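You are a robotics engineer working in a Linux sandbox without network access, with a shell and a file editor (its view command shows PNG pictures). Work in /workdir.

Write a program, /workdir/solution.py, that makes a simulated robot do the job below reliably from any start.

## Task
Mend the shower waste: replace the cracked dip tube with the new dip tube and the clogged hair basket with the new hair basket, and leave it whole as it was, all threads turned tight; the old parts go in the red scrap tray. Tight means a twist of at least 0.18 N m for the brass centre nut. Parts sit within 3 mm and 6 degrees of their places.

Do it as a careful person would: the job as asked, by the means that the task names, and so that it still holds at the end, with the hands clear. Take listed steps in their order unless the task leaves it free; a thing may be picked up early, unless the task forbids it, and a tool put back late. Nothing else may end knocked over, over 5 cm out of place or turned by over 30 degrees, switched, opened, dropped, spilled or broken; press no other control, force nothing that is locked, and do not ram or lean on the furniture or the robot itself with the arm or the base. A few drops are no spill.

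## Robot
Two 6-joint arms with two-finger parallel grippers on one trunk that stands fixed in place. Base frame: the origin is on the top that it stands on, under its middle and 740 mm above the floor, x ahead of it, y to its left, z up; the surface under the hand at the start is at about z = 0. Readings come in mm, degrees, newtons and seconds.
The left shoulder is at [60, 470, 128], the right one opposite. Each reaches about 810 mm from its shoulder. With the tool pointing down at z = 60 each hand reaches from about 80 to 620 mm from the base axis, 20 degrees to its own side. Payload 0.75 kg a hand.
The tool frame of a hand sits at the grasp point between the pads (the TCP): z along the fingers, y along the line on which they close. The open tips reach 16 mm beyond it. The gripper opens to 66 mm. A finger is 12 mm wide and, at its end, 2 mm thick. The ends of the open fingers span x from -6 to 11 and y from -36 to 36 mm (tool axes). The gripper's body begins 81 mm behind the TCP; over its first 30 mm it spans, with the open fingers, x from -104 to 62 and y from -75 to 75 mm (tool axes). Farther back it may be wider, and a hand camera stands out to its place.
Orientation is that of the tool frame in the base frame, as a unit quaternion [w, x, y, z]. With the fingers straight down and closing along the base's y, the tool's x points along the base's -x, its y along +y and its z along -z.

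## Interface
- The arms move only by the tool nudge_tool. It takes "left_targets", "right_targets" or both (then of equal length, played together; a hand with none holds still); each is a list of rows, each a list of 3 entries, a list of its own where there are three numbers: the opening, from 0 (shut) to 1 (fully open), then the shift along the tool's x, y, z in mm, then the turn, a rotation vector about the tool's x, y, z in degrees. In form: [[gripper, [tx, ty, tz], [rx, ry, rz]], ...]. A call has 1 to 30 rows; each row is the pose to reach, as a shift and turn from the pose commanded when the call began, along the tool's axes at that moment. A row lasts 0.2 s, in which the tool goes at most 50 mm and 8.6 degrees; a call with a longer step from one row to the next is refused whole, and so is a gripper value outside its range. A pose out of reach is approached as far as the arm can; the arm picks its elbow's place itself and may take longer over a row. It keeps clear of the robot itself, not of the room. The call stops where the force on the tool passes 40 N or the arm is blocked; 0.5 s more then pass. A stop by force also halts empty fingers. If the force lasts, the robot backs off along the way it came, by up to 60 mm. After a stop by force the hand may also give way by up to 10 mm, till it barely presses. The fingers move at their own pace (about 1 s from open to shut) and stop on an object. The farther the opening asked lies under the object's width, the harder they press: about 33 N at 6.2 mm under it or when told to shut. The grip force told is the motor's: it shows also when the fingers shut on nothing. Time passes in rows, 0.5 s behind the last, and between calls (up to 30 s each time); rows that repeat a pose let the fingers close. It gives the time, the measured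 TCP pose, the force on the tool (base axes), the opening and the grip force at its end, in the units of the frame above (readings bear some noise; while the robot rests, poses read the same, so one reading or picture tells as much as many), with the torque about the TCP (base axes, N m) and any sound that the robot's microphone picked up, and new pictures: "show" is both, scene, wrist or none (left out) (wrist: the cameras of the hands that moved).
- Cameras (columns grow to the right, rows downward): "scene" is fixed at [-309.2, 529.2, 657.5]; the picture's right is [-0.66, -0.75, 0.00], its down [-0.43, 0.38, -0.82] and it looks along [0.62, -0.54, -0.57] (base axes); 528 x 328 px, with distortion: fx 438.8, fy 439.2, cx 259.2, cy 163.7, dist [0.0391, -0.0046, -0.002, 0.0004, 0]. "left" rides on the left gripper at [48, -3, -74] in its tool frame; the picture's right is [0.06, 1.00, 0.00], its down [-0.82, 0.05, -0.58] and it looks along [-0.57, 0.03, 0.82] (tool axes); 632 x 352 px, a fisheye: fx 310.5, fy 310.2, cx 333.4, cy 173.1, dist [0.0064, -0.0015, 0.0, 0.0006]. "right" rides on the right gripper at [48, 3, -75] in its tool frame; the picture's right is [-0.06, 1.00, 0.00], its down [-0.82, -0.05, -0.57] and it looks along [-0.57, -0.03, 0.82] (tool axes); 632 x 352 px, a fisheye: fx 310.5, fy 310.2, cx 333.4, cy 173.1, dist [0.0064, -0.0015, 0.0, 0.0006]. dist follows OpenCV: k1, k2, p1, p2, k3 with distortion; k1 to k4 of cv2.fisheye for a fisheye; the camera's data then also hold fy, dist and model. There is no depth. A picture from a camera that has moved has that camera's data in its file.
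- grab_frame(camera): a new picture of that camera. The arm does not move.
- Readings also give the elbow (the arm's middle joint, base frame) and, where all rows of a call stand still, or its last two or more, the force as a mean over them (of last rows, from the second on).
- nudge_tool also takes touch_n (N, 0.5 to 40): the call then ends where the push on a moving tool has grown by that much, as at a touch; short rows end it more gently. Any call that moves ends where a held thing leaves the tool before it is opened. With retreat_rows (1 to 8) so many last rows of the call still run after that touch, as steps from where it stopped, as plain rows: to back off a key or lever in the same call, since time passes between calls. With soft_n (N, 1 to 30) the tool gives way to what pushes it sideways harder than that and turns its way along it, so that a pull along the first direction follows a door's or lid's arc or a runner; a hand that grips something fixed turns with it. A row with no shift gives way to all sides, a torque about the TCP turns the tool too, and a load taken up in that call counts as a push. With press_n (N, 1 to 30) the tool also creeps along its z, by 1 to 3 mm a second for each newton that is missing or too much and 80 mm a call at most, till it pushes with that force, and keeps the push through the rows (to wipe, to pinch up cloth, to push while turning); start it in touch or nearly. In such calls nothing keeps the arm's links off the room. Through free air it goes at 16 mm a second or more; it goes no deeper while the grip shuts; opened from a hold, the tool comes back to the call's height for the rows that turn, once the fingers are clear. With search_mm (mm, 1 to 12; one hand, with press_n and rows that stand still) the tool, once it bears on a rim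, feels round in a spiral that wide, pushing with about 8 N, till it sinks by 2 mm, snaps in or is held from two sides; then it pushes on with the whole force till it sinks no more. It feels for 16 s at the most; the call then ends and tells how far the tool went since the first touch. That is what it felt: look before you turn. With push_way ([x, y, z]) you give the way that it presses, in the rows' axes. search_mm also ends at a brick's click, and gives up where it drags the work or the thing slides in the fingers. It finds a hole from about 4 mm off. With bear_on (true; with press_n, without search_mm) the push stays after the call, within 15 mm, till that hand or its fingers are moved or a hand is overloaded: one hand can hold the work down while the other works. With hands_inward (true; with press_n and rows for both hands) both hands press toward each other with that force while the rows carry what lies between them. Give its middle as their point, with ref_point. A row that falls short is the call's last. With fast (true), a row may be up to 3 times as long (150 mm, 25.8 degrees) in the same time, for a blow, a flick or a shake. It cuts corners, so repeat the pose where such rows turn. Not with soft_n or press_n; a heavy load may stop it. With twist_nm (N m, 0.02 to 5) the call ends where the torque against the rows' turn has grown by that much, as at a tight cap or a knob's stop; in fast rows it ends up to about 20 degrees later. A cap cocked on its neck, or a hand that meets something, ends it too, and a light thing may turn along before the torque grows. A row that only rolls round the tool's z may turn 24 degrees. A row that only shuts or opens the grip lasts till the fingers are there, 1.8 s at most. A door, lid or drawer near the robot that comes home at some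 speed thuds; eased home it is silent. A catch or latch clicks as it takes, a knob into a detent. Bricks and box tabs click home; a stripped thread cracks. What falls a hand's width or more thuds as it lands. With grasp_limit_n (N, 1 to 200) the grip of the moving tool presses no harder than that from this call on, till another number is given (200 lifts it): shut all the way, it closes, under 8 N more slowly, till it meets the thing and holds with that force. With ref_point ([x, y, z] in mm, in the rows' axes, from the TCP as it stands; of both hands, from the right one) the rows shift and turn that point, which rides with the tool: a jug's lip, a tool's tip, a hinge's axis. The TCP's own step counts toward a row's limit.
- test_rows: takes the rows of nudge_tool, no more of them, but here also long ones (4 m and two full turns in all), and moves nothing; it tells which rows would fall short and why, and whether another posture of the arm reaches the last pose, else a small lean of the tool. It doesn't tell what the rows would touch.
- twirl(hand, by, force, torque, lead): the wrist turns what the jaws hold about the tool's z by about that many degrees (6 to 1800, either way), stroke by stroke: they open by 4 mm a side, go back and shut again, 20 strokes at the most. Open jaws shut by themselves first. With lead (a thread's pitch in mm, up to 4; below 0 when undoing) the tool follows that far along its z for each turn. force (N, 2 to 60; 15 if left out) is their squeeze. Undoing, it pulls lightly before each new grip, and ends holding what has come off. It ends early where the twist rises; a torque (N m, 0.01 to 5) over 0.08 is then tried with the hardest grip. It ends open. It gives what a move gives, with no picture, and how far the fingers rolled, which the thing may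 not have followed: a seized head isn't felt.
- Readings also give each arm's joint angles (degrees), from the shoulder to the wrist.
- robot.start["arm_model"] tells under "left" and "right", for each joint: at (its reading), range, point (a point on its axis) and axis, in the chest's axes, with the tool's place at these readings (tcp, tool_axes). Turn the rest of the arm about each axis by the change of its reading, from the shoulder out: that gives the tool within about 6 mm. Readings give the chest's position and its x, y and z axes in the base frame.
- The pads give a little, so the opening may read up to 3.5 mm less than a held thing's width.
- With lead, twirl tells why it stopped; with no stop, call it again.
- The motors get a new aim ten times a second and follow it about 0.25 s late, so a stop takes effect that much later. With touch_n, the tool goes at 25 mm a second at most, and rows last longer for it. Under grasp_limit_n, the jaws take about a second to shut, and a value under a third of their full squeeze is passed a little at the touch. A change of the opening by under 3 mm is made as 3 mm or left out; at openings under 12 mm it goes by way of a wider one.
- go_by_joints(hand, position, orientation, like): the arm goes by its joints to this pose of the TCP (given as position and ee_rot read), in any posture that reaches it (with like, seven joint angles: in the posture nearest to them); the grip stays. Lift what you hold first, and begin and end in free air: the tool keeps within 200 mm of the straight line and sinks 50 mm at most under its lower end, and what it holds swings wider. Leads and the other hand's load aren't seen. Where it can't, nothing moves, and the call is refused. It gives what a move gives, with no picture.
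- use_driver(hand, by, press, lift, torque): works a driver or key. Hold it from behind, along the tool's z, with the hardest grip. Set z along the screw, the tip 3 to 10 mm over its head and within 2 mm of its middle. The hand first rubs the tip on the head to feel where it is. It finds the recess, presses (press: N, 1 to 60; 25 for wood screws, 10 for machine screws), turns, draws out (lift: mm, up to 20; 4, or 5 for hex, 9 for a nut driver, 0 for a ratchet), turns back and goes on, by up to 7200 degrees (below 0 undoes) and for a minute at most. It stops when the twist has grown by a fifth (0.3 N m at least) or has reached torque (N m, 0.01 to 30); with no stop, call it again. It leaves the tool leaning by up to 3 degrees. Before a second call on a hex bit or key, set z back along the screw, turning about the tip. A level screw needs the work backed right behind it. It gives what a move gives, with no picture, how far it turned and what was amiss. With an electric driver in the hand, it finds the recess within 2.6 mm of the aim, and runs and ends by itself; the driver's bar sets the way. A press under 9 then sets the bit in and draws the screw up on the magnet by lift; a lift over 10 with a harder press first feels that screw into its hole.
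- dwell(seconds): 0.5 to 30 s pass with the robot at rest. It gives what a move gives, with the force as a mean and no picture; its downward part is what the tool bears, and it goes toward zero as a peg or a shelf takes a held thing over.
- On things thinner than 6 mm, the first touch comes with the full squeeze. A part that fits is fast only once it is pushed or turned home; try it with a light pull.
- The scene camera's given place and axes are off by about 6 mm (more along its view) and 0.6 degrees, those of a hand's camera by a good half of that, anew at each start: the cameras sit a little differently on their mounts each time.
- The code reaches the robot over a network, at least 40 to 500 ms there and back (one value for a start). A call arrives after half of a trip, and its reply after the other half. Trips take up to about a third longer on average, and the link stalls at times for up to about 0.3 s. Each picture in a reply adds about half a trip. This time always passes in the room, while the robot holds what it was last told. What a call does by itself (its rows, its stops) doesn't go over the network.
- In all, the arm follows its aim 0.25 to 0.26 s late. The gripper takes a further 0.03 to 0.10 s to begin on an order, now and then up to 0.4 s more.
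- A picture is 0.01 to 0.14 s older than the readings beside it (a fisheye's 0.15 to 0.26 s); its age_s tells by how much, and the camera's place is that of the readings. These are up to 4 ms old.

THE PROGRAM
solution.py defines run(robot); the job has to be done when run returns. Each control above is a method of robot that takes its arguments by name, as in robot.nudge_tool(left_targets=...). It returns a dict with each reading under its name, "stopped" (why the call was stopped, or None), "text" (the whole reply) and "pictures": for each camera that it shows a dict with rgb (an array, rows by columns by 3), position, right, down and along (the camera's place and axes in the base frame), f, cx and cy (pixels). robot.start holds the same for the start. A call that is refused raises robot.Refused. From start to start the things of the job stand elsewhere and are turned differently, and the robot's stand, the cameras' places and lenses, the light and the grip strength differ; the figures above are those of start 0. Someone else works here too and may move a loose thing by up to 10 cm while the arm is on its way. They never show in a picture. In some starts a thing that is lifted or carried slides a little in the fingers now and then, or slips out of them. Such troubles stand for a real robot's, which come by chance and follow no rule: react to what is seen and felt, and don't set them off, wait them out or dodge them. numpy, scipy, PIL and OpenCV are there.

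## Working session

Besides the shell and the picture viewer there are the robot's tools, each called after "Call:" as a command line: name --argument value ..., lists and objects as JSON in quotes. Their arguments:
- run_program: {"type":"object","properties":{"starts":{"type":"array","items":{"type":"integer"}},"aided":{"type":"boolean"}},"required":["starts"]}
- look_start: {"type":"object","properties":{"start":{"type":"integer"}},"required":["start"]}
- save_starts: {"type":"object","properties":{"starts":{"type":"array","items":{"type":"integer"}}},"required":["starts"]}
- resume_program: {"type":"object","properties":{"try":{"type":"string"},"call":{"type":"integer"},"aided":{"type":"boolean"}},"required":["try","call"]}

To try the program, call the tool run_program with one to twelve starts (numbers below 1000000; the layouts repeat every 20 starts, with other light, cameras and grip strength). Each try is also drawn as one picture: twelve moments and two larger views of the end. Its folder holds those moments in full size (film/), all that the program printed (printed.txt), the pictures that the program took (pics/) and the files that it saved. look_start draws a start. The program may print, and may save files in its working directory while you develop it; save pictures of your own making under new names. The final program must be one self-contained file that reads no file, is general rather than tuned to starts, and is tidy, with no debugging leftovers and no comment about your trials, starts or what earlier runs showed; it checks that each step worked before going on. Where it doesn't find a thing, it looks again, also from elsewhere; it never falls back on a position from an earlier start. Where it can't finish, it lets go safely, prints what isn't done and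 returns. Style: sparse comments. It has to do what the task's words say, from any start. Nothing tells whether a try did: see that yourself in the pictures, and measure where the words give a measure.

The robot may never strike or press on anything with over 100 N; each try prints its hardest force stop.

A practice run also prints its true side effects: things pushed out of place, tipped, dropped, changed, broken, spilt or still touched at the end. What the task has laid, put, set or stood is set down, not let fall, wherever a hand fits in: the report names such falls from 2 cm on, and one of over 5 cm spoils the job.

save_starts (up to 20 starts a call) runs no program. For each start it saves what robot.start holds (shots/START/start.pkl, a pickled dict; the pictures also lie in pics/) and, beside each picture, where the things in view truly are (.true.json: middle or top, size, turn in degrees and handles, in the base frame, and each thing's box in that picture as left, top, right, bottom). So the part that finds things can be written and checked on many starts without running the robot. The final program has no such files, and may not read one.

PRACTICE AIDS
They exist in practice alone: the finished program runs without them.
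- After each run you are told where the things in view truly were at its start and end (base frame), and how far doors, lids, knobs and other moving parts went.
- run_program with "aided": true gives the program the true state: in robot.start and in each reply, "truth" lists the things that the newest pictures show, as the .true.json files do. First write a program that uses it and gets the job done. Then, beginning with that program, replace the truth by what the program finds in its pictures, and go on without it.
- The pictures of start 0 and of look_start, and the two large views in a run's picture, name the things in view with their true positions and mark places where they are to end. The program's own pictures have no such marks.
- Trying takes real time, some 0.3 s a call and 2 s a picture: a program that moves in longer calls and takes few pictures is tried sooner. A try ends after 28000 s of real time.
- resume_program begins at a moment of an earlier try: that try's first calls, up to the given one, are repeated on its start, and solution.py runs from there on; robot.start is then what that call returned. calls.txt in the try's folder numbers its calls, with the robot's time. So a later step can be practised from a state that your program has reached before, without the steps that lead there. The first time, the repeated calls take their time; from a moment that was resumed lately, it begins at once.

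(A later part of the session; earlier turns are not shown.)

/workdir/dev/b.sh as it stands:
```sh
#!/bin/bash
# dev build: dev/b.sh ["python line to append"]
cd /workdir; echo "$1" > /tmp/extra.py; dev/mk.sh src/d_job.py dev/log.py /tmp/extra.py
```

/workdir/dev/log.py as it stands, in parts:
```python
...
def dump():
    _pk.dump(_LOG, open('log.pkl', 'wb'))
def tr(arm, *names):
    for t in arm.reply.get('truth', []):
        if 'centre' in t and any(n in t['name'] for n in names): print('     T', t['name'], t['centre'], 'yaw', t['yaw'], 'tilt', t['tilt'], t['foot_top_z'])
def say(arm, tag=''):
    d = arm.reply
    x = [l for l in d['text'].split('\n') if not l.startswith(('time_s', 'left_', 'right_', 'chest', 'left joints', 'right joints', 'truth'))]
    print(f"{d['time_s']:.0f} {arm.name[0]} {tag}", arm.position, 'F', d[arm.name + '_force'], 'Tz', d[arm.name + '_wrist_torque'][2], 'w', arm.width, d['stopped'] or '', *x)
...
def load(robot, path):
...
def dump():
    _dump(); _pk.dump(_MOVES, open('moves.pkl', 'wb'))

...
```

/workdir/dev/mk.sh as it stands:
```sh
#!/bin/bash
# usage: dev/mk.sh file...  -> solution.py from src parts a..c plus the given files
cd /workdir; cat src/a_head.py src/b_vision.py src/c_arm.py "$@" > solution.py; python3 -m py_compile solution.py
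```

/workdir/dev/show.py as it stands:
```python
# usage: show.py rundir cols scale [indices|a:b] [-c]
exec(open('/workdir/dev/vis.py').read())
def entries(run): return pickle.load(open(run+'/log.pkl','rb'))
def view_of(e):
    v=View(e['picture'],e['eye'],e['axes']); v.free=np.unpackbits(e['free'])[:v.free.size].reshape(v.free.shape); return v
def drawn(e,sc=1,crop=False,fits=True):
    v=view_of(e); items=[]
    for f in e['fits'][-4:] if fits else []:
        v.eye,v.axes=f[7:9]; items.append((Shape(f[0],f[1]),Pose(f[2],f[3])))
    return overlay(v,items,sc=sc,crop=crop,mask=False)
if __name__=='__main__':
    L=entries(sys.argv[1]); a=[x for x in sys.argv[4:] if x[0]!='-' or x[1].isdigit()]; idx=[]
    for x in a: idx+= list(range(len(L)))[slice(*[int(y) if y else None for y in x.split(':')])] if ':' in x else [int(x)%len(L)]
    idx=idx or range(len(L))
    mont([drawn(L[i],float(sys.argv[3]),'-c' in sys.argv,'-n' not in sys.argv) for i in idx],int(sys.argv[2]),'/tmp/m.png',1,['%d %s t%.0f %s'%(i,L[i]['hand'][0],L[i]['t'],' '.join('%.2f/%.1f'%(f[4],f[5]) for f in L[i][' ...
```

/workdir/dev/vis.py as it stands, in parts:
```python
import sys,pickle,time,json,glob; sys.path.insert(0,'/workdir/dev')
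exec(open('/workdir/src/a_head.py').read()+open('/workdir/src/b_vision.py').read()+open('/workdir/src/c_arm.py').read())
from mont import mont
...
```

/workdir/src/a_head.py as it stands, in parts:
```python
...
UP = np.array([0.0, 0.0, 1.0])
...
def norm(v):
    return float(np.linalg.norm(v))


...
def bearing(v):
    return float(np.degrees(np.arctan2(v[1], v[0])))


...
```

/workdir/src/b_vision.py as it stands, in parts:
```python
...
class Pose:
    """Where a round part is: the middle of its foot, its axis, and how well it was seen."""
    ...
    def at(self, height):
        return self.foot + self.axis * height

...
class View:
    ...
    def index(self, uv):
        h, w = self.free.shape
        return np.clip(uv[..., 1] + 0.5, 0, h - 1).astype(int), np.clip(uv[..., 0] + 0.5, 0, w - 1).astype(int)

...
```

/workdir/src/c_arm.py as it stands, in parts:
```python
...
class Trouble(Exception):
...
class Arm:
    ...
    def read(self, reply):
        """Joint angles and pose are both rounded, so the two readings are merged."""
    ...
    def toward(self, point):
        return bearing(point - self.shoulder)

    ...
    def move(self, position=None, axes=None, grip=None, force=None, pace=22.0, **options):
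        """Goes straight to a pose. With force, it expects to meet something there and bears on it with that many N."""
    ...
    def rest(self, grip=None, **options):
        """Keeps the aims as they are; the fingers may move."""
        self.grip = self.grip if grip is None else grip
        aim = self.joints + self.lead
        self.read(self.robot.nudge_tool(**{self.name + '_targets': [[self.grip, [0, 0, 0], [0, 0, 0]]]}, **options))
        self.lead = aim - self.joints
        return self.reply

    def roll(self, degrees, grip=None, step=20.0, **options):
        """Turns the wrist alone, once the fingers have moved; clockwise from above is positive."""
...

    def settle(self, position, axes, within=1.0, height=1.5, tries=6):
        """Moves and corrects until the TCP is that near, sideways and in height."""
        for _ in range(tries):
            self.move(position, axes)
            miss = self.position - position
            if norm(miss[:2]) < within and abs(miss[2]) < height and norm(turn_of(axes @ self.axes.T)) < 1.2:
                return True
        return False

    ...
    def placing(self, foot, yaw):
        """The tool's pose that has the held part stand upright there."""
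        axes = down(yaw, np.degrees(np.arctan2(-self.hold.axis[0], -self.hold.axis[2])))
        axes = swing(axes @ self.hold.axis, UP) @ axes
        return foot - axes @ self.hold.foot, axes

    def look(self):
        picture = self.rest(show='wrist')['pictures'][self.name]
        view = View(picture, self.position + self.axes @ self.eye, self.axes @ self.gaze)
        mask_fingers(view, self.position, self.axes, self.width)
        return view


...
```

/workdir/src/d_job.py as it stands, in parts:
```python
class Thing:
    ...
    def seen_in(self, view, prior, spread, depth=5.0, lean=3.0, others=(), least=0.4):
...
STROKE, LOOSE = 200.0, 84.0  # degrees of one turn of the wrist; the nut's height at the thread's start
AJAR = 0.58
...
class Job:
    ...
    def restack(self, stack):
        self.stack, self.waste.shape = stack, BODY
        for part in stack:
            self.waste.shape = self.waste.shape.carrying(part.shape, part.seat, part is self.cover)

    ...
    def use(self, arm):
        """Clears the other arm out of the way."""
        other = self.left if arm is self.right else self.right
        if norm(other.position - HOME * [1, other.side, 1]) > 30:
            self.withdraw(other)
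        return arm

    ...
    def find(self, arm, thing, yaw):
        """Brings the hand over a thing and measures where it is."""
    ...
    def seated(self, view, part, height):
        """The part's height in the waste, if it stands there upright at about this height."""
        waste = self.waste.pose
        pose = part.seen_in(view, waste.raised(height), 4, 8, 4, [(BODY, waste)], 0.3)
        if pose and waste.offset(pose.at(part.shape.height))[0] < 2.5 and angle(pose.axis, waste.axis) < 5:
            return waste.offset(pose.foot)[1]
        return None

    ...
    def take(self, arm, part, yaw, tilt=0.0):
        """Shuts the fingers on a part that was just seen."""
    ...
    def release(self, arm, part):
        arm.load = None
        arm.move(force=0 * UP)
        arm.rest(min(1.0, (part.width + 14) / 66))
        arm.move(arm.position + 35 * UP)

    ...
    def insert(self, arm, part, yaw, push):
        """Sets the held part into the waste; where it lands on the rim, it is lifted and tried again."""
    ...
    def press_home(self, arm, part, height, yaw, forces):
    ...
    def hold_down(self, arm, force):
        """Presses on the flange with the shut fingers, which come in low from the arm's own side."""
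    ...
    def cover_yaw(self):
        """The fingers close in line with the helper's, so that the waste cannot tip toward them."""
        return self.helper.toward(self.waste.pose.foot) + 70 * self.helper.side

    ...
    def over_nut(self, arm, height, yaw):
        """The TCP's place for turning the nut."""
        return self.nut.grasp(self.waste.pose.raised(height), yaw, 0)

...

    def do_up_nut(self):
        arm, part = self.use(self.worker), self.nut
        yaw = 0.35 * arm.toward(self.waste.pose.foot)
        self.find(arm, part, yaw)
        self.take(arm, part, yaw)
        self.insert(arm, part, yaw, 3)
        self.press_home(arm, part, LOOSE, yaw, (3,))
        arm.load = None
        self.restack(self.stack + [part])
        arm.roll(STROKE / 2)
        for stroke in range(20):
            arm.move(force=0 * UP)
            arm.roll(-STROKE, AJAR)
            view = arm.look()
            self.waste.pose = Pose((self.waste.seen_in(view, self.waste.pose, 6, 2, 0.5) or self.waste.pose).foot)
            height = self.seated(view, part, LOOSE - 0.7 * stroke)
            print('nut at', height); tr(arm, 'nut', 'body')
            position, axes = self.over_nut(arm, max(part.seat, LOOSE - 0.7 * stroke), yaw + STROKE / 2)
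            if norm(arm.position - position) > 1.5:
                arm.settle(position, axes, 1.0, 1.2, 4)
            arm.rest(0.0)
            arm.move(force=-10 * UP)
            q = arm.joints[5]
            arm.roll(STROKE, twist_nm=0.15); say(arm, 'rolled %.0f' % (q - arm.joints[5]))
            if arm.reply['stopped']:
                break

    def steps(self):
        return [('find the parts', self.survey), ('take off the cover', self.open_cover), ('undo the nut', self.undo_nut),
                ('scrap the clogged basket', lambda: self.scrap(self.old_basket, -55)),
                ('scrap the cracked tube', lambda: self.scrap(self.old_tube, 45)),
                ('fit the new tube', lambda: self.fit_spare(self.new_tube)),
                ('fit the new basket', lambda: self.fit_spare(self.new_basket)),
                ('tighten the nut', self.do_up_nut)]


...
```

Call:
resume_program --try "029_start0" --call 328 --aided true

```text
start 0: the program ran to its end; ended at 750 s after 75 calls; force stops 0; side effects: sw basket is still touched; sw nut is still touched; picture: runs/030_start0/film.png
truly, at the start (base frame, mm): shower waste body middle [285.0, -32.0, 45.0], turned -95.0 degrees; new dip tube middle [269.0, 302.0, 28.0], turned -171.0 degrees; new hair basket middle [263.0, 166.0, 19.0], turned -88.0 degrees; chrome waste cover middle [275.0, -31.0, 90.0], turned -95.0 degrees; cracked dip tube middle [275.0, -31.0, 42.0], turned -95.0 degrees; red scrap tray top [252.0, -283.0, 4.0], turned -108.0 degrees; waste spares tray middle [275.0, 235.0, 19.0], turned -90.0 degrees; red scrap tray middle [252.0, -283.0, 14.0], turned -108.0 degrees; shower waste leaflet middle [533.0, -51.0, 133.0], turned -90.0 degrees
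truly, at the end (base frame, mm): shower waste body middle [285.0, -32.0, 45.0], turned -95.0 degrees; new dip tube middle [275.0, -31.0, 42.0], turned 161.0 degrees; new hair basket middle [275.0, -31.0, 60.0], turned -99.0 degrees; brass centre nut middle [275.0, -31.0, 82.0], turned -73.0 degrees; chrome waste cover middle [64.0, -199.0, 23.0], turned -97.0 degrees; cracked dip tube middle [294.0, -290.0, 28.0], turned -122.0 degrees; clogged hair basket middle [200.0, -258.0, 19.0], turned -107.0 degrees; red scrap tray top [252.0, -283.0, 4.0], turned -108.0 degrees; shower waste leaflet middle [533.0, -51.0, 133.0], turned -90.0 degrees; red scrap tray middle [252.0, -283.0, 14.0], turned -108.0 degrees; waste spares tray middle [275.0, 235.0, 19.0], turned -90.0 degrees; thread tape reel middle [412.0, 557.0, 23.0], turned -90.0 degrees; thread tape reel middle [410.0, 560.0, 8.0], turned -90.0 degrees
 25.7 33.3 nut -51.0 body -95.0
143 q 82.7 z 94.4 Fz 17.0 Tz 0.06 w 25.7 32.7 nut -54.0 body -95.0
146 q 85.6 z 94.4 Fz 17.0 Tz 0.04 w 25.7 32.7 nut -57.0 body -95.0
149 q 88.6 z 94.4 Fz 15.0 Tz 0.03 w 25.7 32.6 nut -60.0 body -95.0
152 q 91.6 z 94.3 Fz 16.9 Tz 0.02 w 25.7 33.0 nut -63.0 body -95.0
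155 q 94.6 z 94.3 Fz 17.3 Tz 0.03 w 25.7 32.7 nut -66.0 body -95.0
158 q 97.5 z 94.3 Fz 13.5 Tz 0.01 w 25.7 33.5 nut -69.0 body -95.0
161 q 100.5 z 94.3 Fz 15.8 Tz 0.03 w 25.7 33.1 nut -72.0 body -95.0
164 q 103.5 z 94.3 Fz 15.7 Tz 0.03 w 25.7 33.4 nut -75.0 body -95.0
167 q 106.4 z 94.2 Fz 15.3 Tz 0.06 w 25.7 32.9 nut -78.0 body -95.0
170 q 109.5 z 94.2 Fz 13.8 Tz 0.02 w 25.7 33.1 nut -81.0 body -95.0
173 q 112.2 z 94.2 Fz 14.3 Tz 0.08 w 25.7 32.7 nut -84.0 body -95.0
176 q 115.2 z 94.2 Fz 15.1 Tz 0.16 w 25.7 32.7 nut -87.0 body -95.0
179 q 118.1 z 94.2 Fz 13.5 Tz 0.12 w 25.7 32.7 nut -90.0 body -95.0
182 q 120.9 z 94.2 Fz 13.9 Tz 0.18 w 25.7 33.1 nut -92.0 body -95.0
185 q 123.5 z 94.1 Fz 14.6 Tz 0.25 w 25.7 33.0 nut -95.0 body -95.0
188 q 126.2 z 94.0 Fz 14.4 Tz 0.25 w 25.7 33.1 nut -97.0 body -95.0
191 q 129.7 z 93.3 Fz 14.1 Tz 0.18 w 26.0 32.8 nut -97.0 body -95.0
194 q 132.6 z 92.8 Fz 14.8 Tz 0.15 w 26.0 33.1 nut -98.0 body -96.0
197 q 136.1 z 92.6 Fz 11.8 Tz 0.12 w 25.7 32.9 nut -98.0 body -96.0
200 q 139.6 z 92.1 Fz 11.3 Tz 0.05 w 25.5 32.6 nut -98.0 body -96.0
203 q 141.8 z 91.7 Fz 11.8 Tz 0.09 w 25.5 33.0 nut -98.0 body -96.0
206 q 144.2 z 91.6 Fz 14.9 Tz 0.21 w 25.2 32.5 nut -99.0 body -96.0
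back q 144.3 z 91.6 Fz 9.5 Tz -0.04 w 25.2 33.3 nut -99.0 body -96.0
back q 143.0 z 91.7 Fz 13.1 Tz -0.16 w 25.2 33.2 nut -98.0 body -96.0
back q 141.2 z 91.6 Fz 11.6 Tz -0.18 w 25.2 32.3 nut -96.0 body -96.0
back q 139.1 z 91.6 Fz 11.3 Tz -0.17 w 25.2 32.7 nut -94.0 body -96.0
back q 137.1 z 91.7 Fz 10.6 Tz -0.14 w 25.2 33.0 nut -92.0 body -96.0
back q 134.9 z 91.7 Fz 11.3 Tz -0.11 w 25.2 33.4 nut -90.0 body -95.0
back q 132.7 z 91.6 Fz 10.4 Tz -0.12 w 25.2 32.8 nut -88.0 body -95.0
back q 130.6 z 91.6 Fz 11.5 Tz -0.13 w 25.2 33.2 nut -85.0 body -95.0
back q 128.9 z 91.7 Fz 14.4 Tz -0.14 w 25.2 32.7 nut -84.0 body -95.0
back q 126.7 z 91.6 Fz 11.4 Tz -0.08 w 25.2 33.0 nut -81.0 body -95.0
back q 124.2 z 91.7 Fz 10.6 Tz -0.07 w 25.2 33.5 nut -79.0 body -95.0
back q 122.3 z 91.7 Fz 11.2 Tz -0.09 w 25.2 33.4 nut -77.0 body -95.0
back q 120.5 z 91.7 Fz 12.1 Tz -0.1 w 25.2 33.0 nut -75.0 body -95.0
back q 118.5 z 91.7 Fz 11.1 Tz -0.03 w 25.2 33.3 nut -73.0 body -95.0
```

```bash
cd /workdir; cat > /tmp/extra.py <<'E'
def run(robot):
    job = load(robot, '/workdir/runs/029_start0/s7.pkl')
    job.restack(job.stack + [job.nut])
    arm = job.right; arm.grip = 0.0
    out = open('exp.txt', 'w')
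    def rep(tag, look=True):
        n = b = None
        if look:
            arm.look()
            T = {t['name']: t for t in arm.reply['truth'] if 'centre' in t}
            n, b = T.get('brass centre nut'), T.get('shower waste body')
        print(tag, 'q %.1f' % arm.joints[5], 'z %.1f' % arm.position[2], 'Fz', arm.reply['right_force'][2], 'Tz', arm.reply['right_wrist_torque'][2], 'w', arm.width, 'nut', n and n['yaw'], 'body', b and b['yaw'], file=out, flush=True)
    arm.roll(165); rep('165')
    yaw = job.cover_yaw()
    def stage(force, n):
        arm.move(force=0 * UP)
        arm.rest(AJAR)
        view = arm.look()
        job.waste.pose = Pose((job.waste.seen_in(view, job.waste.pose, 6, 2, 0.5) or job.waste.pose).foot)
        position, axes = job.over_nut(arm, 77, yaw + 20)
        arm.settle(position, axes, 1.0, 1.0, 4)
        arm.rest(0.0)
        arm.move(force=-force * UP)
        rep('--- press %d' % force)
        for k in range(n):
            arm.roll(3); rep(str(3 * k + 3), k % 3 == 2)
    stage(0, 9)
    stage(4, 12)
    stage(8, 15)
    arm.move(force=0 * UP); arm.rest(AJAR); arm.move(arm.position + 60 * UP)
    print(job.hold_down(job.left, 10), file=out)
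    stage(0, 21)
    stage(0, 21)
    dump()
E
dev/mk.sh src/d_job.py dev/log.py /tmp/extra.py
```

```text
(no output)
```

Call:
resume_program --try "029_start0" --call 328 --aided true

```text
start 0: the program ran to its end; ended at 863 s after 157 calls; force stops 0; side effects: none; picture: runs/031_start0/film.png
truly, at the start (base frame, mm): shower waste body middle [285.0, -32.0, 45.0], turned -95.0 degrees; new dip tube middle [269.0, 302.0, 28.0], turned -171.0 degrees; new hair basket middle [263.0, 166.0, 19.0], turned -88.0 degrees; chrome waste cover middle [275.0, -31.0, 90.0], turned -95.0 degrees; cracked dip tube middle [275.0, -31.0, 42.0], turned -95.0 degrees; red scrap tray top [252.0, -283.0, 4.0], turned -108.0 degrees; waste spares tray middle [275.0, 235.0, 19.0], turned -90.0 degrees; red scrap tray middle [252.0, -283.0, 14.0], turned -108.0 degrees; shower waste leaflet middle [533.0, -51.0, 133.0], turned -90.0 degrees
truly, at the end (base frame, mm): shower waste body middle [245.0, -60.0, 45.0], turned -136.0 degrees; new dip tube middle [238.0, -53.0, 42.0], turned 120.0 degrees; new hair basket middle [239.0, -53.0, 60.0], turned -145.0 degrees; brass centre nut middle [238.0, -52.0, 82.0], turned -160.0 degrees; chrome waste cover middle [64.0, -199.0, 23.0], turned -97.0 degrees; cracked dip tube middle [294.0, -290.0, 28.0], turned -122.0 degrees; clogged hair basket middle [200.0, -258.0, 19.0], turned -107.0 degrees; red scrap tray top [252.0, -283.0, 4.0], turned -108.0 degrees; waste spares tray middle [275.0, 235.0, 19.0], turned -90.0 degrees; shower waste leaflet middle [533.0, -51.0, 133.0], turned -90.0 degrees; red scrap tray middle [252.0, -283.0, 14.0], turned -108.0 degrees
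84 t770 hold_down left
```

```bash
cd /workdir; cat runs/031_start0/exp.txt
```

```text
165 q 104.4 z 94.5 Fz 16.0 Tz 0.06 w 25.7 nut -76.0 body -95.0
--- press 0 q 38.4 z 92.0 Fz 13.3 Tz -0.03 w 25.5 nut -71.0 body -90.0
3 q 40.1 z 92.0 Fz 11.7 Tz 0.09 w 25.5 nut None body None
6 q 42.8 z 92.0 Fz 14.5 Tz 0.15 w 25.5 nut None body None
9 q 46.1 z 91.9 Fz 13.8 Tz 0.12 w 25.5 nut -79.0 body -90.0
12 q 48.4 z 91.8 Fz 13.6 Tz 0.19 w 25.5 nut None body None
15 q 51.1 z 91.8 Fz 16.5 Tz 0.25 w 25.5 nut None body None
18 q 54.4 z 91.8 Fz 15.7 Tz 0.22 w 25.5 nut -87.0 body -90.0
21 q 56.8 z 91.9 Fz 16.7 Tz 0.32 w 25.5 nut None body None
24 q 59.8 z 91.9 Fz 13.6 Tz 0.31 w 25.5 nut None body None
27 q 63.2 z 91.9 Fz 12.0 Tz 0.3 w 25.5 nut -96.0 body -90.0
--- press 4 q 39.1 z 91.7 Fz 22.0 Tz -0.02 w 25.2 nut -97.0 body -91.0
3 q 40.0 z 91.6 Fz 23.3 Tz 0.29 w 25.2 nut None body None
6 q 42.3 z 91.7 Fz 22.6 Tz 0.33 w 25.2 nut None body None
9 q 45.9 z 91.6 Fz 21.5 Tz 0.31 w 25.0 nut -99.0 body -91.0
12 q 47.6 z 91.6 Fz 22.5 Tz 0.49 w 25.0 nut None body None
15 q 50.1 z 91.4 Fz 23.2 Tz 0.56 w 24.7 nut None body None
18 q 53.4 z 91.4 Fz 22.7 Tz 0.56 w 24.7 nut -104.0 body -91.0
21 q 55.6 z 91.4 Fz 21.9 Tz 0.65 w 24.7 nut None body None
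24 q 58.7 z 91.4 Fz 23.2 Tz 0.59 w 24.7 nut None body None
27 q 61.7 z 91.4 Fz 20.2 Tz 0.65 w 24.7 nut -111.0 body -94.0
30 q 65.5 z 91.4 Fz 20.2 Tz 0.53 w 24.7 nut None body None
33 q 68.8 z 91.4 Fz 17.5 Tz 0.47 w 24.7 nut None body None
36 q 71.5 z 91.4 Fz 19.8 Tz 0.57 w 24.7 nut -121.0 body -101.0
--- press 8 q 37.4 z 92.3 Fz 19.2 Tz 0.07 w 23.7 nut -121.0 body -101.0
3 q 39.1 z 91.4 Fz 19.1 Tz 0.24 w 23.4 nut None body None
6 q 40.0 z 91.4 Fz 20.3 Tz 0.54 w 23.4 nut None body None
9 q 43.9 z 91.5 Fz 19.4 Tz 0.43 w 23.4 nut -126.0 body -105.0
12 q 45.4 z 91.5 Fz 20.9 Tz 0.63 w 23.4 nut None body None
15 q 48.8 z 91.5 Fz 21.8 Tz 0.58 w 23.4 nut None body None
18 q 53.2 z 91.6 Fz 20.6 Tz 0.37 w 23.4 nut -134.0 body -113.0
21 q 54.2 z 91.6 Fz 21.2 Tz 0.7 w 23.4 nut None body None
24 q 58.5 z 91.6 Fz 18.6 Tz 0.52 w 23.4 nut None body None
27 q 60.7 z 91.6 Fz 19.9 Tz 0.64 w 23.4 nut -141.0 body -119.0
30 q 64.9 z 91.7 Fz 18.5 Tz 0.47 w 23.4 nut None body None
33 q 66.3 z 91.8 Fz 18.1 Tz 0.67 w 23.4 nut None body None
36 q 70.6 z 91.7 Fz 16.9 Tz 0.46 w 23.4 nut -151.0 body -127.0
39 q 72.6 z 91.7 Fz 18.3 Tz 0.6 w 23.4 nut None body None
42 q 76.9 z 91.6 Fz 22.3 Tz 0.32 w 22.9 nut None body None
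45 q 79.8 z 91.6 Fz 23.8 Tz 0.42 w 21.3 nut -153.0 body -129.0
None
--- press 0 q 39.3 z 91.7 Fz -2.4 Tz 0.02 w 0.0 nut -158.0 body -134.0
3 q 42.2 z 91.8 Fz -0.3 Tz -0.02 w 0.0 nut None body None
6 q 45.0 z 91.7 Fz 0.3 Tz 0.04 w 0.0 nut None body None
9 q 48.2 z 91.9 Fz 1.1 Tz 0.02 w 0.0 nut -158.0 body -134.0
12 q 51.2 z 91.7 Fz 0.5 Tz 0.01 w 0.0 nut None body None
15 q 53.9 z 91.6 Fz -0.6 Tz 0.04 w 0.0 nut None body None
18 q 57.0 z 91.5 Fz -0.8 Tz 0.01 w 0.0 nut -158.0 body -134.0
21 q 60.0 z 91.5 Fz -1.1 Tz 0.02 w 0.0 nut None body None
24 q 63.1 z 91.6 Fz 0.0 Tz -0.01 w 0.0 nut None body None
27 q 66.1 z 91.4 Fz -0.3 Tz 0.02 w 0.0 nut -158.0 body -134.0
30 q 69.1 z 91.6 Fz 0.1 Tz 0.03 w 0.0 nut None body None
33 q 72.1 z 92.0 Fz -1.0 Tz -0.02 w 0.0 nut None body None
36 q 75.0 z 91.6 Fz 2.2 Tz 0.03 w 0.0 nut -158.0 body -134.0
39 q 78.1 z 91.8 Fz -1.8 Tz 0.0 w 0.0 nut None body None
42 q 81.0 z 91.8 Fz 0.7 Tz -0.03 w 0.0 nut None body None
45 q 84.2 z 91.8 Fz -0.4 Tz 0.02 w 0.0 nut -158.0 body -134.0
48 q 87.1 z 91.9 Fz -0.9 Tz 0.02 w 0.0 nut None body None
51 q 90.3 z 91.9 Fz 0.9 Tz 0.0 w 0.0 nut None body None
54 q 92.7 z 91.9 Fz -0.7 Tz 0.0 w 0.0 nut -158.0 body -134.0
57 q 96.1 z 91.9 Fz 0.5 Tz 0.05 w 0.0 nut None body None
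60 q 99.3 z 91.9 Fz 2.1 Tz 0.03 w 0.0 nut None body None
63 q 102.1 z 91.6 Fz 2.9 Tz 0.03 w 0.0 nut -158.0 body -134.0
--- press 0 q 38.8 z 96.8 Fz 0.2 Tz 0.0 w 0.0 nut -160.0 body -136.0
3 q 41.3 z 96.6 Fz 1.0 Tz 0.04 w 0.0 nut None body None
6 q 44.3 z 96.8 Fz -0.5 Tz 0.0 w 0.0 nut None body None
9 q 47.4 z 96.7 Fz 0.4 Tz 0.0 w 0.0 nut -160.0 body -136.0
12 q 50.5 z 96.7 Fz -1.1 Tz 0.02 w 0.0 nut None body None
15 q 53.3 z 96.8 Fz 1.6 Tz 0.04 w 0.0 nut None body None
18 q 56.4 z 96.7 Fz -0.1 Tz 0.03 w 0.0 nut -160.0 body -136.0
21 q 59.3 z 96.7 Fz -0.3 Tz -0.05 w 0.0 nut None body None
24 q 62.7 z 96.6 Fz 0.4 Tz -0.01 w 0.0 nut None body None
27 q 65.8 z 96.7 Fz 0.1 Tz 0.02 w 0.0 nut -160.0 body -136.0
30 q 68.5 z 96.7 Fz 0.5 Tz 0.07 w 0.0 nut None body None
33 q 71.3 z 96.6 Fz -0.3 Tz 0.01 w 0.0 nut None body None
36 q 74.7 z 96.7 Fz -0.5 Tz 0.03 w 0.0 nut -160.0 body -136.0
39 q 77.8 z 96.8 Fz 0.5 Tz -0.01 w 0.0 nut None body None
42 q 80.5 z 96.6 Fz 0.6 Tz -0.03 w 0.0 nut None body None
45 q 83.5 z 96.6 Fz 0.1 Tz 0.02 w 0.0 nut -160.0 body -136.0
48 q 86.6 z 96.6 Fz 0.2 Tz -0.01 w 0.0 nut None body None
51 q 89.5 z 96.6 Fz -0.9 Tz 0.01 w 0.0 nut None body None
54 q 92.3 z 96.6 Fz -0.1 Tz 0.05 w 0.0 nut -160.0 body -136.0
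57 q 95.6 z 95.9 Fz 0.7 Tz 0.02 w 0.0 nut None body None
60 q 98.3 z 96.1 Fz 0.1 Tz 0.01 w 0.0 nut None body None
63 q 101.7 z 96.1 Fz 1.1 Tz 0.02 w 0.0 nut -160.0 body -136.0
```

```bash
cd /workdir; cat > /tmp/extra.py <<'E'
def run(robot):
    job = load(robot, '/workdir/runs/029_start0/s7.pkl')
    job.restack(job.stack + [job.nut])
    arm = job.right; arm.grip = 0.0
    out = open('exp.txt', 'w')
    def rep(tag, look=True):
        n = b = None
        if look:
            arm.look()
            T = {t['name']: t for t in arm.reply['truth'] if 'centre' in t}
            n, b = T.get('brass centre nut'), T.get('shower waste body')
        print(tag, 'q %.1f' % arm.joints[5], 'z %.1f' % arm.position[2], 'F', arm.reply['right_force'], 'Tz', arm.reply['right_wrist_torque'][2], 'w', arm.width, *(['nut', n['yaw'], 'body', b['yaw'], b['centre']] if n and b else []), file=out, flush=True)
    arm.roll(165); rep('165')
    yaw = job.cover_yaw()
    arm.rest(AJAR); arm.move(arm.position + 30 * UP)
    for k in range(5):
        if arm.move(arm.position + 15 * UP * (-1) ** k, touch_n=0.5)['stopped']: break
    def stage(force, n):
        arm.move(force=0 * UP)
        arm.rest(AJAR)
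        view = arm.look()
        job.waste.pose = Pose((job.waste.seen_in(view, job.waste.pose, 6, 2, 0.5) or job.waste.pose).foot)
        position, axes = job.over_nut(arm, 76.5, yaw + 20)
        arm.settle(position, axes, 1.0, 1.0, 4)
        print('target', position, file=out)
        arm.rest(0.0)
        arm.move(force=-force * UP)
        rep('--- press %d' % force)
        for k in range(n):
            arm.roll(3); rep(str(3 * k + 3), k % 3 == 2)
    stage(10, 15)
    stage(6, 12)
    stage(3, 9)
    stage(0, 3)
    arm.move(force=0 * UP); arm.rest(AJAR); arm.move(arm.position + 60 * UP)
    print(job.hold_down(job.left, 10), file=out)
    stage(0, 18)
    dump()
E
dev/mk.sh src/d_job.py dev/log.py /tmp/extra.py
```

```text
(no output)
```

Call:
resume_program --try "029_start0" --call 328 --aided true

```text
start 0: the program ran to its end; ended at 839 s after 134 calls; force stops 0; side effects: sw body is still touched; sw nut is still touched; picture: runs/032_start0/film.png
truly, at the start (base frame, mm): shower waste body middle [285.0, -32.0, 45.0], turned -95.0 degrees; new dip tube middle [269.0, 302.0, 28.0], turned -171.0 degrees; new hair basket middle [263.0, 166.0, 19.0], turned -88.0 degrees; chrome waste cover middle [275.0, -31.0, 90.0], turned -95.0 degrees; cracked dip tube middle [275.0, -31.0, 42.0], turned -95.0 degrees; red scrap tray top [252.0, -283.0, 4.0], turned -108.0 degrees; waste spares tray middle [275.0, 235.0, 19.0], turned -90.0 degrees; red scrap tray middle [252.0, -283.0, 14.0], turned -108.0 degrees; shower waste leaflet middle [533.0, -51.0, 133.0], turned -90.0 degrees
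truly, at the end (base frame, mm): shower waste body middle [282.0, -37.0, 45.0], turned -104.0 degrees; new dip tube middle [272.0, -35.0, 42.0], turned 152.0 degrees; new hair basket middle [272.0, -35.0, 60.0], turned -109.0 degrees; brass centre nut middle [272.0, -34.0, 82.0], turned -119.0 degrees; chrome waste cover middle [64.0, -199.0, 23.0], turned -97.0 degrees; cracked dip tube middle [294.0, -290.0, 28.0], turned -122.0 degrees; clogged hair basket middle [200.0, -258.0, 19.0], turned -107.0 degrees; red scrap tray top [252.0, -283.0, 4.0], turned -108.0 degrees; waste spares tray middle [275.0, 235.0, 19.0], turned -90.0 degrees; shower waste leaflet middle [533.0, -51.0, 133.0], turned -90.0 degrees; red scrap tray middle [252.0, -283.0, 14.0], turned -108.0 degrees
  ! 6 674.1 right stopped in row 2 (right hand): the force on the tool changed by as much as was asked; the commanded pose now lies on the row's line, as far along as the tool got
95 t786 hold_down left
```

```bash
cd /workdir; cat runs/032_start0/exp.txt
```

```text
165 q 104.4 z 94.5 F [0.8, 0.4, 16.0] Tz 0.06 w 25.7 nut -76.0 body -95.0 [285.0, -32.0, 45.0]
target [281.5 -34.8  95.3]
--- press 10 q 38.7 z 95.2 F [-1.6, -1.5, 14.4] Tz 0.0 w 25.2 nut -77.0 body -96.0 [284.0, -35.0, 45.0]
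3 q 41.0 z 95.1 F [-1.1, -1.4, 14.0] Tz 0.05 w 25.2
6 q 43.9 z 95.1 F [0.9, 2.6, 15.9] Tz 0.09 w 25.2
9 q 46.9 z 95.1 F [1.2, 2.6, 17.1] Tz 0.06 w 25.2 nut -85.0 body -96.0 [284.0, -35.0, 45.0]
12 q 49.7 z 95.1 F [0.9, 3.2, 16.7] Tz 0.14 w 25.2
15 q 52.4 z 95.1 F [1.3, 3.4, 16.4] Tz 0.19 w 25.2
18 q 55.3 z 95.1 F [1.4, 2.0, 17.0] Tz 0.19 w 25.2 nut -94.0 body -96.0 [284.0, -35.0, 45.0]
21 q 57.9 z 95.0 F [1.0, 2.4, 15.9] Tz 0.3 w 25.2
24 q 60.3 z 95.0 F [0.9, 3.2, 16.8] Tz 0.32 w 25.2
27 q 63.5 z 95.0 F [0.9, 1.6, 17.1] Tz 0.35 w 25.2 nut -102.0 body -96.0 [284.0, -35.0, 45.0]
30 q 65.7 z 94.8 F [1.1, 1.9, 14.5] Tz 0.41 w 25.5
33 q 69.4 z 94.2 F [-0.7, -0.8, 14.2] Tz 0.39 w 25.5
36 q 72.8 z 94.0 F [1.3, 3.1, 16.2] Tz 0.3 w 25.7 nut -104.0 body -96.0 [284.0, -35.0, 45.0]
39 q 75.6 z 93.7 F [-0.5, 0.0, 14.6] Tz 0.3 w 25.7
42 q 79.7 z 93.1 F [1.1, 3.7, 17.0] Tz 0.11 w 25.5
45 q 82.8 z 92.9 F [-1.4, 1.0, 12.5] Tz 0.12 w 25.2 nut -104.0 body -96.0 [284.0, -35.0, 45.0]
target [281.5 -34.9  95.3]
--- press 6 q 38.8 z 95.7 F [0.9, 1.9, 10.9] Tz 0.02 w 25.5 nut -104.0 body -96.0 [284.0, -35.0, 45.0]
3 q 39.6 z 95.6 F [-0.4, -0.2, 9.0] Tz 0.36 w 25.7
6 q 42.7 z 95.3 F [0.5, -0.7, 9.5] Tz 0.31 w 25.7
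9 q 46.1 z 94.9 F [-1.6, -2.8, 10.3] Tz 0.2 w 26.0 nut -105.0 body -96.0 [284.0, -35.0, 45.0]
12 q 49.4 z 94.7 F [1.9, 1.9, 10.1] Tz 0.21 w 26.0
15 q 52.8 z 94.3 F [2.1, 2.3, 9.8] Tz 0.21 w 25.7
18 q 56.0 z 93.9 F [2.1, 3.3, 11.6] Tz 0.09 w 25.5 nut -105.0 body -96.0 [284.0, -35.0, 45.0]
21 q 59.0 z 93.6 F [2.2, 3.4, 11.6] Tz 0.11 w 25.2
24 q 61.3 z 93.6 F [1.3, 4.0, 12.3] Tz 0.21 w 25.2
27 q 64.1 z 93.4 F [1.4, 4.2, 12.2] Tz 0.26 w 25.2 nut -105.0 body -96.0 [284.0, -35.0, 45.0]
30 q 66.1 z 93.2 F [2.5, 3.7, 11.9] Tz 0.34 w 25.2
33 q 69.2 z 93.1 F [0.4, -0.1, 8.2] Tz 0.37 w 25.2
36 q 72.9 z 92.6 F [-1.6, -0.9, 8.0] Tz 0.31 w 25.5 nut -106.0 body -96.0 [284.0, -35.0, 45.0]
target [281.5 -34.7  95.2]
--- press 3 q 38.5 z 95.5 F [1.4, 3.9, 12.6] Tz 0.05 w 25.5 nut -107.0 body -97.0 [284.0, -35.0, 45.0]
3 q 38.8 z 95.5 F [0.0, -2.0, 6.6] Tz 0.39 w 25.5
6 q 41.8 z 95.3 F [0.2, -2.2, 7.4] Tz 0.43 w 25.5
9 q 45.4 z 95.0 F [0.4, -1.4, 8.3] Tz 0.34 w 25.7 nut -108.0 body -97.0 [284.0, -35.0, 45.0]
12 q 48.5 z 94.9 F [-0.5, -2.3, 7.3] Tz 0.29 w 26.0
15 q 51.7 z 94.6 F [2.4, 3.9, 11.2] Tz 0.29 w 26.0
18 q 55.3 z 94.4 F [3.3, 3.0, 12.2] Tz 0.16 w 25.7 nut -109.0 body -97.0 [284.0, -35.0, 45.0]
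21 q 58.5 z 94.1 F [0.4, 1.9, 6.1] Tz 0.13 w 25.7
24 q 61.6 z 93.9 F [0.3, 1.0, 7.8] Tz 0.11 w 25.2
27 q 64.3 z 94.0 F [0.8, -0.1, 7.7] Tz 0.14 w 25.2 nut -109.0 body -97.0 [284.0, -35.0, 45.0]
target [280.8 -35.6  95.1]
--- press 0 q 39.1 z 94.8 F [0.0, 1.1, 0.0] Tz 0.01 w 25.2 nut -109.0 body -97.0 [283.0, -36.0, 45.0]
3 q 40.4 z 94.8 F [0.5, 0.5, 0.7] Tz 0.3 w 25.2
6 q 42.8 z 94.8 F [1.1, 2.1, 1.2] Tz 0.34 w 25.2
9 q 46.5 z 95.0 F [1.9, 3.3, 0.7] Tz 0.31 w 25.2 nut -115.0 body -103.0 [283.0, -36.0, 45.0]
(array([250.5,  33. ,  86.1]), array([[-0.9, -0.2,  0.3],
       [-0.4,  0.5, -0.8],
       [-0. , -0.8, -0.6]]))
target [280.8 -35.6  95.2]
--- press 0 q 39.3 z 94.4 F [0.9, 2.0, -2.4] Tz -0.04 w 25.5 nut -115.0 body -103.0 [283.0, -36.0, 45.0]
3 q 41.0 z 94.4 F [0.4, -0.7, -0.9] Tz 0.13 w 25.2
6 q 43.4 z 94.4 F [1.5, 1.2, -1.6] Tz 0.26 w 25.2
9 q 45.7 z 94.4 F [-1.4, -1.2, -2.6] Tz 0.36 w 25.2 nut -116.0 body -103.0 [282.0, -36.0, 45.0]
12 q 47.8 z 94.5 F [0.7, -0.4, -1.0] Tz 0.46 w 25.2
15 q 51.1 z 94.5 F [0.7, -1.1, -0.5] Tz 0.44 w 25.2
18 q 54.8 z 94.5 F [-0.7, -1.2, -3.3] Tz 0.33 w 25.5 nut -117.0 body -104.0 [282.0, -37.0, 45.0]
21 q 57.4 z 94.5 F [0.4, 0.7, 2.5] Tz 0.39 w 25.7
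24 q 61.9 z 94.6 F [-0.2, -0.1, 1.7] Tz 0.08 w 25.5
27 q 64.8 z 94.5 F [-0.5, 1.2, 1.0] Tz 0.13 w 25.2 nut -118.0 body -104.0 [282.0, -37.0, 45.0]
30 q 67.8 z 94.3 F [-0.1, 2.1, 1.3] Tz 0.21 w 25.0
33 q 70.7 z 94.4 F [0.4, 3.0, 0.1] Tz 0.24 w 25.0
36 q 73.4 z 94.4 F [-2.3, -1.1, -0.8] Tz 0.24 w 25.0 nut -118.0 body -104.0 [282.0, -37.0, 45.0]
39 q 75.8 z 94.4 F [-3.7, -3.2, -5.7] Tz 0.28 w 25.0
42 q 80.0 z 94.4 F [-1.6, 1.4, -1.6] Tz 0.21 w 24.4
45 q 83.6 z 94.2 F [-2.2, -2.3, -7.1] Tz 0.0 w 23.9 nut -118.0 body -104.0 [282.0, -37.0, 45.0]
48 q 86.8 z 94.4 F [-2.9, 1.9, -8.0] Tz 0.0 w 23.1
51 q 89.6 z 94.6 F [-2.3, 1.7, -7.4] Tz 0.09 w 22.6
54 q 93.0 z 94.4 F [-2.8, 1.7, -5.7] Tz 0.0 w 22.1 nut -119.0 body -104.0 [282.0, -37.0, 45.0]
```

```bash
cd /workdir; python3 - <<'E'
s=open('src/d_job.py').read()
a=s.index("    def do_up_nut"); b=s.index("    def steps")
s=s[:a]+'''    def grip_nut(self, arm, height, yaw, press):
        """Turns the open fingers back to yaw, centres them on the nut and shuts them; gives the nut's height."""
        arm.move(force=0 * UP)
        arm.roll((bearing(-arm.axes[:, 0]) - yaw + 270) % 360 - 270, AJAR)
        view = arm.look()
        self.waste.pose = Pose((self.waste.seen_in(view, self.waste.pose, 6, 2, 0.5) or self.waste.pose).foot)
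        height = self.seated(view, self.nut, height) or height
        position, axes = self.over_nut(arm, max(self.nut.seat + 0.5, height - 0.3), yaw)
        if norm(arm.position - position) > 1.5:
            arm.settle(position, axes, 1.0, 1.0, 4)
        arm.rest(0.0)
        arm.move(force=-press * UP)
        return height

    def do_up_nut(self):
        arm, part = self.use(self.worker), self.nut
        yaw = 0.35 * arm.toward(self.waste.pose.foot)
        self.find(arm, part, yaw)
        self.take(arm, part, yaw)
        self.insert(arm, part, yaw, 3)
        self.press_home(arm, part, LOOSE, yaw, (3,))
        arm.load = None
        self.restack(self.stack + [part])
        arm.roll(STROKE / 2)
        height, drag = LOOSE, []
        for stroke in range(20):
            height = self.grip_nut(arm, height - 0.6, yaw + STROKE / 2, 6)
            near = height < part.seat + 1.3
            arm.roll(STROKE, step=7 if near else 20, twist_nm=0.1 if near else 0.2)
            print('nut at', height, arm.twist())
            if not arm.reply['stopped']:
                drag.append(arm.twist())
            elif near:
                break
        drag = np.median(drag)
        for _ in range(4):
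            self.grip_nut(arm, part.seat, yaw + 20, 6)
            for _ in range(14):
                arm.roll(3)
                print('  twist %.2f' % (arm.twist() - drag), arm.width)
                if arm.twist() - drag > 0.3:
                    self.release(arm, part)
                    arm.look(); tr(arm, 'nut', 'body')
                    return
        raise Trouble('the nut did not get tight')

    def close_cover(self):
        arm, part, yaw = self.use(self.worker), self.cover, self.cover_yaw()
        self.find(arm, part, yaw)
        self.take(arm, part, yaw)
        self.insert(arm, part, yaw, 3)
        for force in range(4, 36, 4):
            arm.move(*arm.placing(self.waste.pose.at(part.seat), yaw), force=-force * UP)
            say(arm, str(force)); arm.look(); tr(arm, 'cover')
        self.release(arm, part)
        self.restack(self.stack + [part])
        print(part.name, 'seated', self.seated(self.find(arm, self.waste, yaw), part, part.seat))

'''+s[b:]
s=s.replace("('tighten the nut', self.do_up_nut)]","('tighten the nut', self.do_up_nut), ('put on the cover', self.close_cover)]")
open('src/d_job.py','w').write(s)
s=open('src/c_arm.py').read()
s=s.replace('''    def settle(self''','''    def twist(self):
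        return self.reply[self.name + '_wrist_torque'][2]

    def settle(self''')
open('src/c_arm.py','w').write(s)
E
dev/b.sh "resume('029_start0', 7)"
```

```text
(no output)
```

Call:
resume_program --try "029_start0" --call 228 --aided true

```text
start 0: the program crashed; ended at 738 s after 142 calls; force stops 0; side effects: sw cover is still touched; sw cover does not stay where it was left; picture: runs/033_start0/film.png
truly, at the start (base frame, mm): shower waste body middle [285.0, -32.0, 45.0], turned -95.0 degrees; new dip tube middle [269.0, 302.0, 28.0], turned -171.0 degrees; new hair basket middle [263.0, 166.0, 19.0], turned -88.0 degrees; chrome waste cover middle [275.0, -31.0, 90.0], turned -95.0 degrees; cracked dip tube middle [275.0, -31.0, 42.0], turned -95.0 degrees; red scrap tray top [252.0, -283.0, 4.0], turned -108.0 degrees; waste spares tray middle [275.0, 235.0, 19.0], turned -90.0 degrees; red scrap tray middle [252.0, -283.0, 14.0], turned -108.0 degrees; shower waste leaflet middle [533.0, -51.0, 133.0], turned -90.0 degrees
truly, at the end (base frame, mm): shower waste body middle [285.0, -32.0, 45.0], turned -96.0 degrees; new dip tube middle [275.0, -32.0, 42.0], turned 161.0 degrees; new hair basket middle [275.0, -32.0, 60.0], turned -100.0 degrees; brass centre nut middle [275.0, -31.0, 82.0], turned -98.0 degrees; chrome waste cover middle [276.0, -31.0, 105.0], turned -97.0 degrees; cracked dip tube middle [294.0, -290.0, 28.0], turned -122.0 degrees; clogged hair basket middle [200.0, -258.0, 19.0], turned -107.0 degrees; red scrap tray top [252.0, -283.0, 4.0], turned -108.0 degrees; shower waste leaflet middle [533.0, -51.0, 133.0], turned -90.0 degrees; waste spares tray middle [275.0, 235.0, 19.0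], turned -90.0 degrees; red scrap tray middle [252.0, -283.0, 14.0], turned -108.0 degrees
1 t481 do_up_nut 
5 t493 take right nut
10 t500 insert right nut
nut at 83.76098385135268 0.0
nut at 82.89059458926836 0.05
nut at 82.18185502411714 0.06
nut at 81.45341726629572 0.05
nut at 80.89793162717125 0.03
nut at 80.13733757400676 0.01
nut at 79.43712885675934 0.02
nut at 78.6979111807667 0.04
nut at 78.09203464081448 0.04
nut at 77.38344295462086 0.01
nut at 76.55090080125458 0.06
  ! 113 690.9 right stopped in row 27 (right hand): the torque grew by the amount asked; the commanded pose is now the measured one
nut at 75.85951961479584 -0.11
  twist 0.16 25.2
  twist 0.23 25.2
  twist 0.27 25.2
  twist 0.33 25.2
     T shower waste body [285.0, -32.0, 45.0] yaw -96.0 tilt 0 [0.0, 89.0]
     T brass centre nut [275.0, -31.0, 82.0] yaw -98.0 tilt 0 [75.0, 89.0]
[s8.pkl call 130]
130 t713 close_cover 
134 t721 take right cover
139 t729 insert right cover
Traceback (most recent call last):
  File "solution.py", line 1034, in run
    step()
    ~~~~^^
  File "solution.py", line 1129, in g
    try: return f()
                ~^^
  File "solution.py", line 1107, in g
    return f(self, *a, **k)
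  File "solution.py", line 1014, in close_cover
    self.insert(arm, part, yaw, 3)
    ~~~~~~~~~~~^^^^^^^^^^^^^^^^^^^
  File "solution.py", line 1107, in g
    return f(self, *a, **k)
  File "solution.py", line 823, in insert
    raise Trouble('the waste was not seen')
<run_path>.Trouble: the waste was not seen
```

```bash
cd /workdir; cut -c1-200 runs/033_start0/printed.txt
```

```text
1 t481 do_up_nut 
5 t493 take right nut
10 t500 insert right nut
nut at 83.76098385135268 0.0
nut at 82.89059458926836 0.05
nut at 82.18185502411714 0.06
nut at 81.45341726629572 0.05
nut at 80.89793162717125 0.03
nut at 80.13733757400676 0.01
nut at 79.43712885675934 0.02
nut at 78.6979111807667 0.04
nut at 78.09203464081448 0.04
nut at 77.38344295462086 0.01
nut at 76.55090080125458 0.06
  ! 113 690.9 right stopped in row 27 (right hand): the torque grew by the amount asked; the commanded pose is now the measured one
nut at 75.85951961479584 -0.11
  twist 0.16 25.2
  twist 0.23 25.2
  twist 0.27 25.2
  twist 0.33 25.2
     T shower waste body [285.0, -32.0, 45.0] yaw -96.0 tilt 0 [0.0, 89.0]
     T brass centre nut [275.0, -31.0, 82.0] yaw -98.0 tilt 0 [75.0, 89.0]
[s8.pkl call 130]
130 t713 close_cover 
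134 t721 take right cover
139 t729 insert right cover
Traceback (most recent call last):
  File "solution.py", line 1034, in run
    step()
    ~~~~^^
  File "solution.py", line 1129, in g
    try: return f()
                ~^^
  File "solution.py", line 1107, in g
    return f(self, *a, **k)
  File "solution.py", line 1014, in close_cover
    self.insert(arm, part, yaw, 3)
    ~~~~~~~~~~~^^^^^^^^^^^^^^^^^^^
  File "solution.py", line 1107, in g
    return f(self, *a, **k)
  File "solution.py", line 823, in insert
    raise Trouble('the waste was not seen')
<run_path>.Trouble: the waste was not seen
```

```bash
cd /workdir; python3 dev/show.py runs/033_start0 2 1.1 -4:
```

```text
(no output)
```

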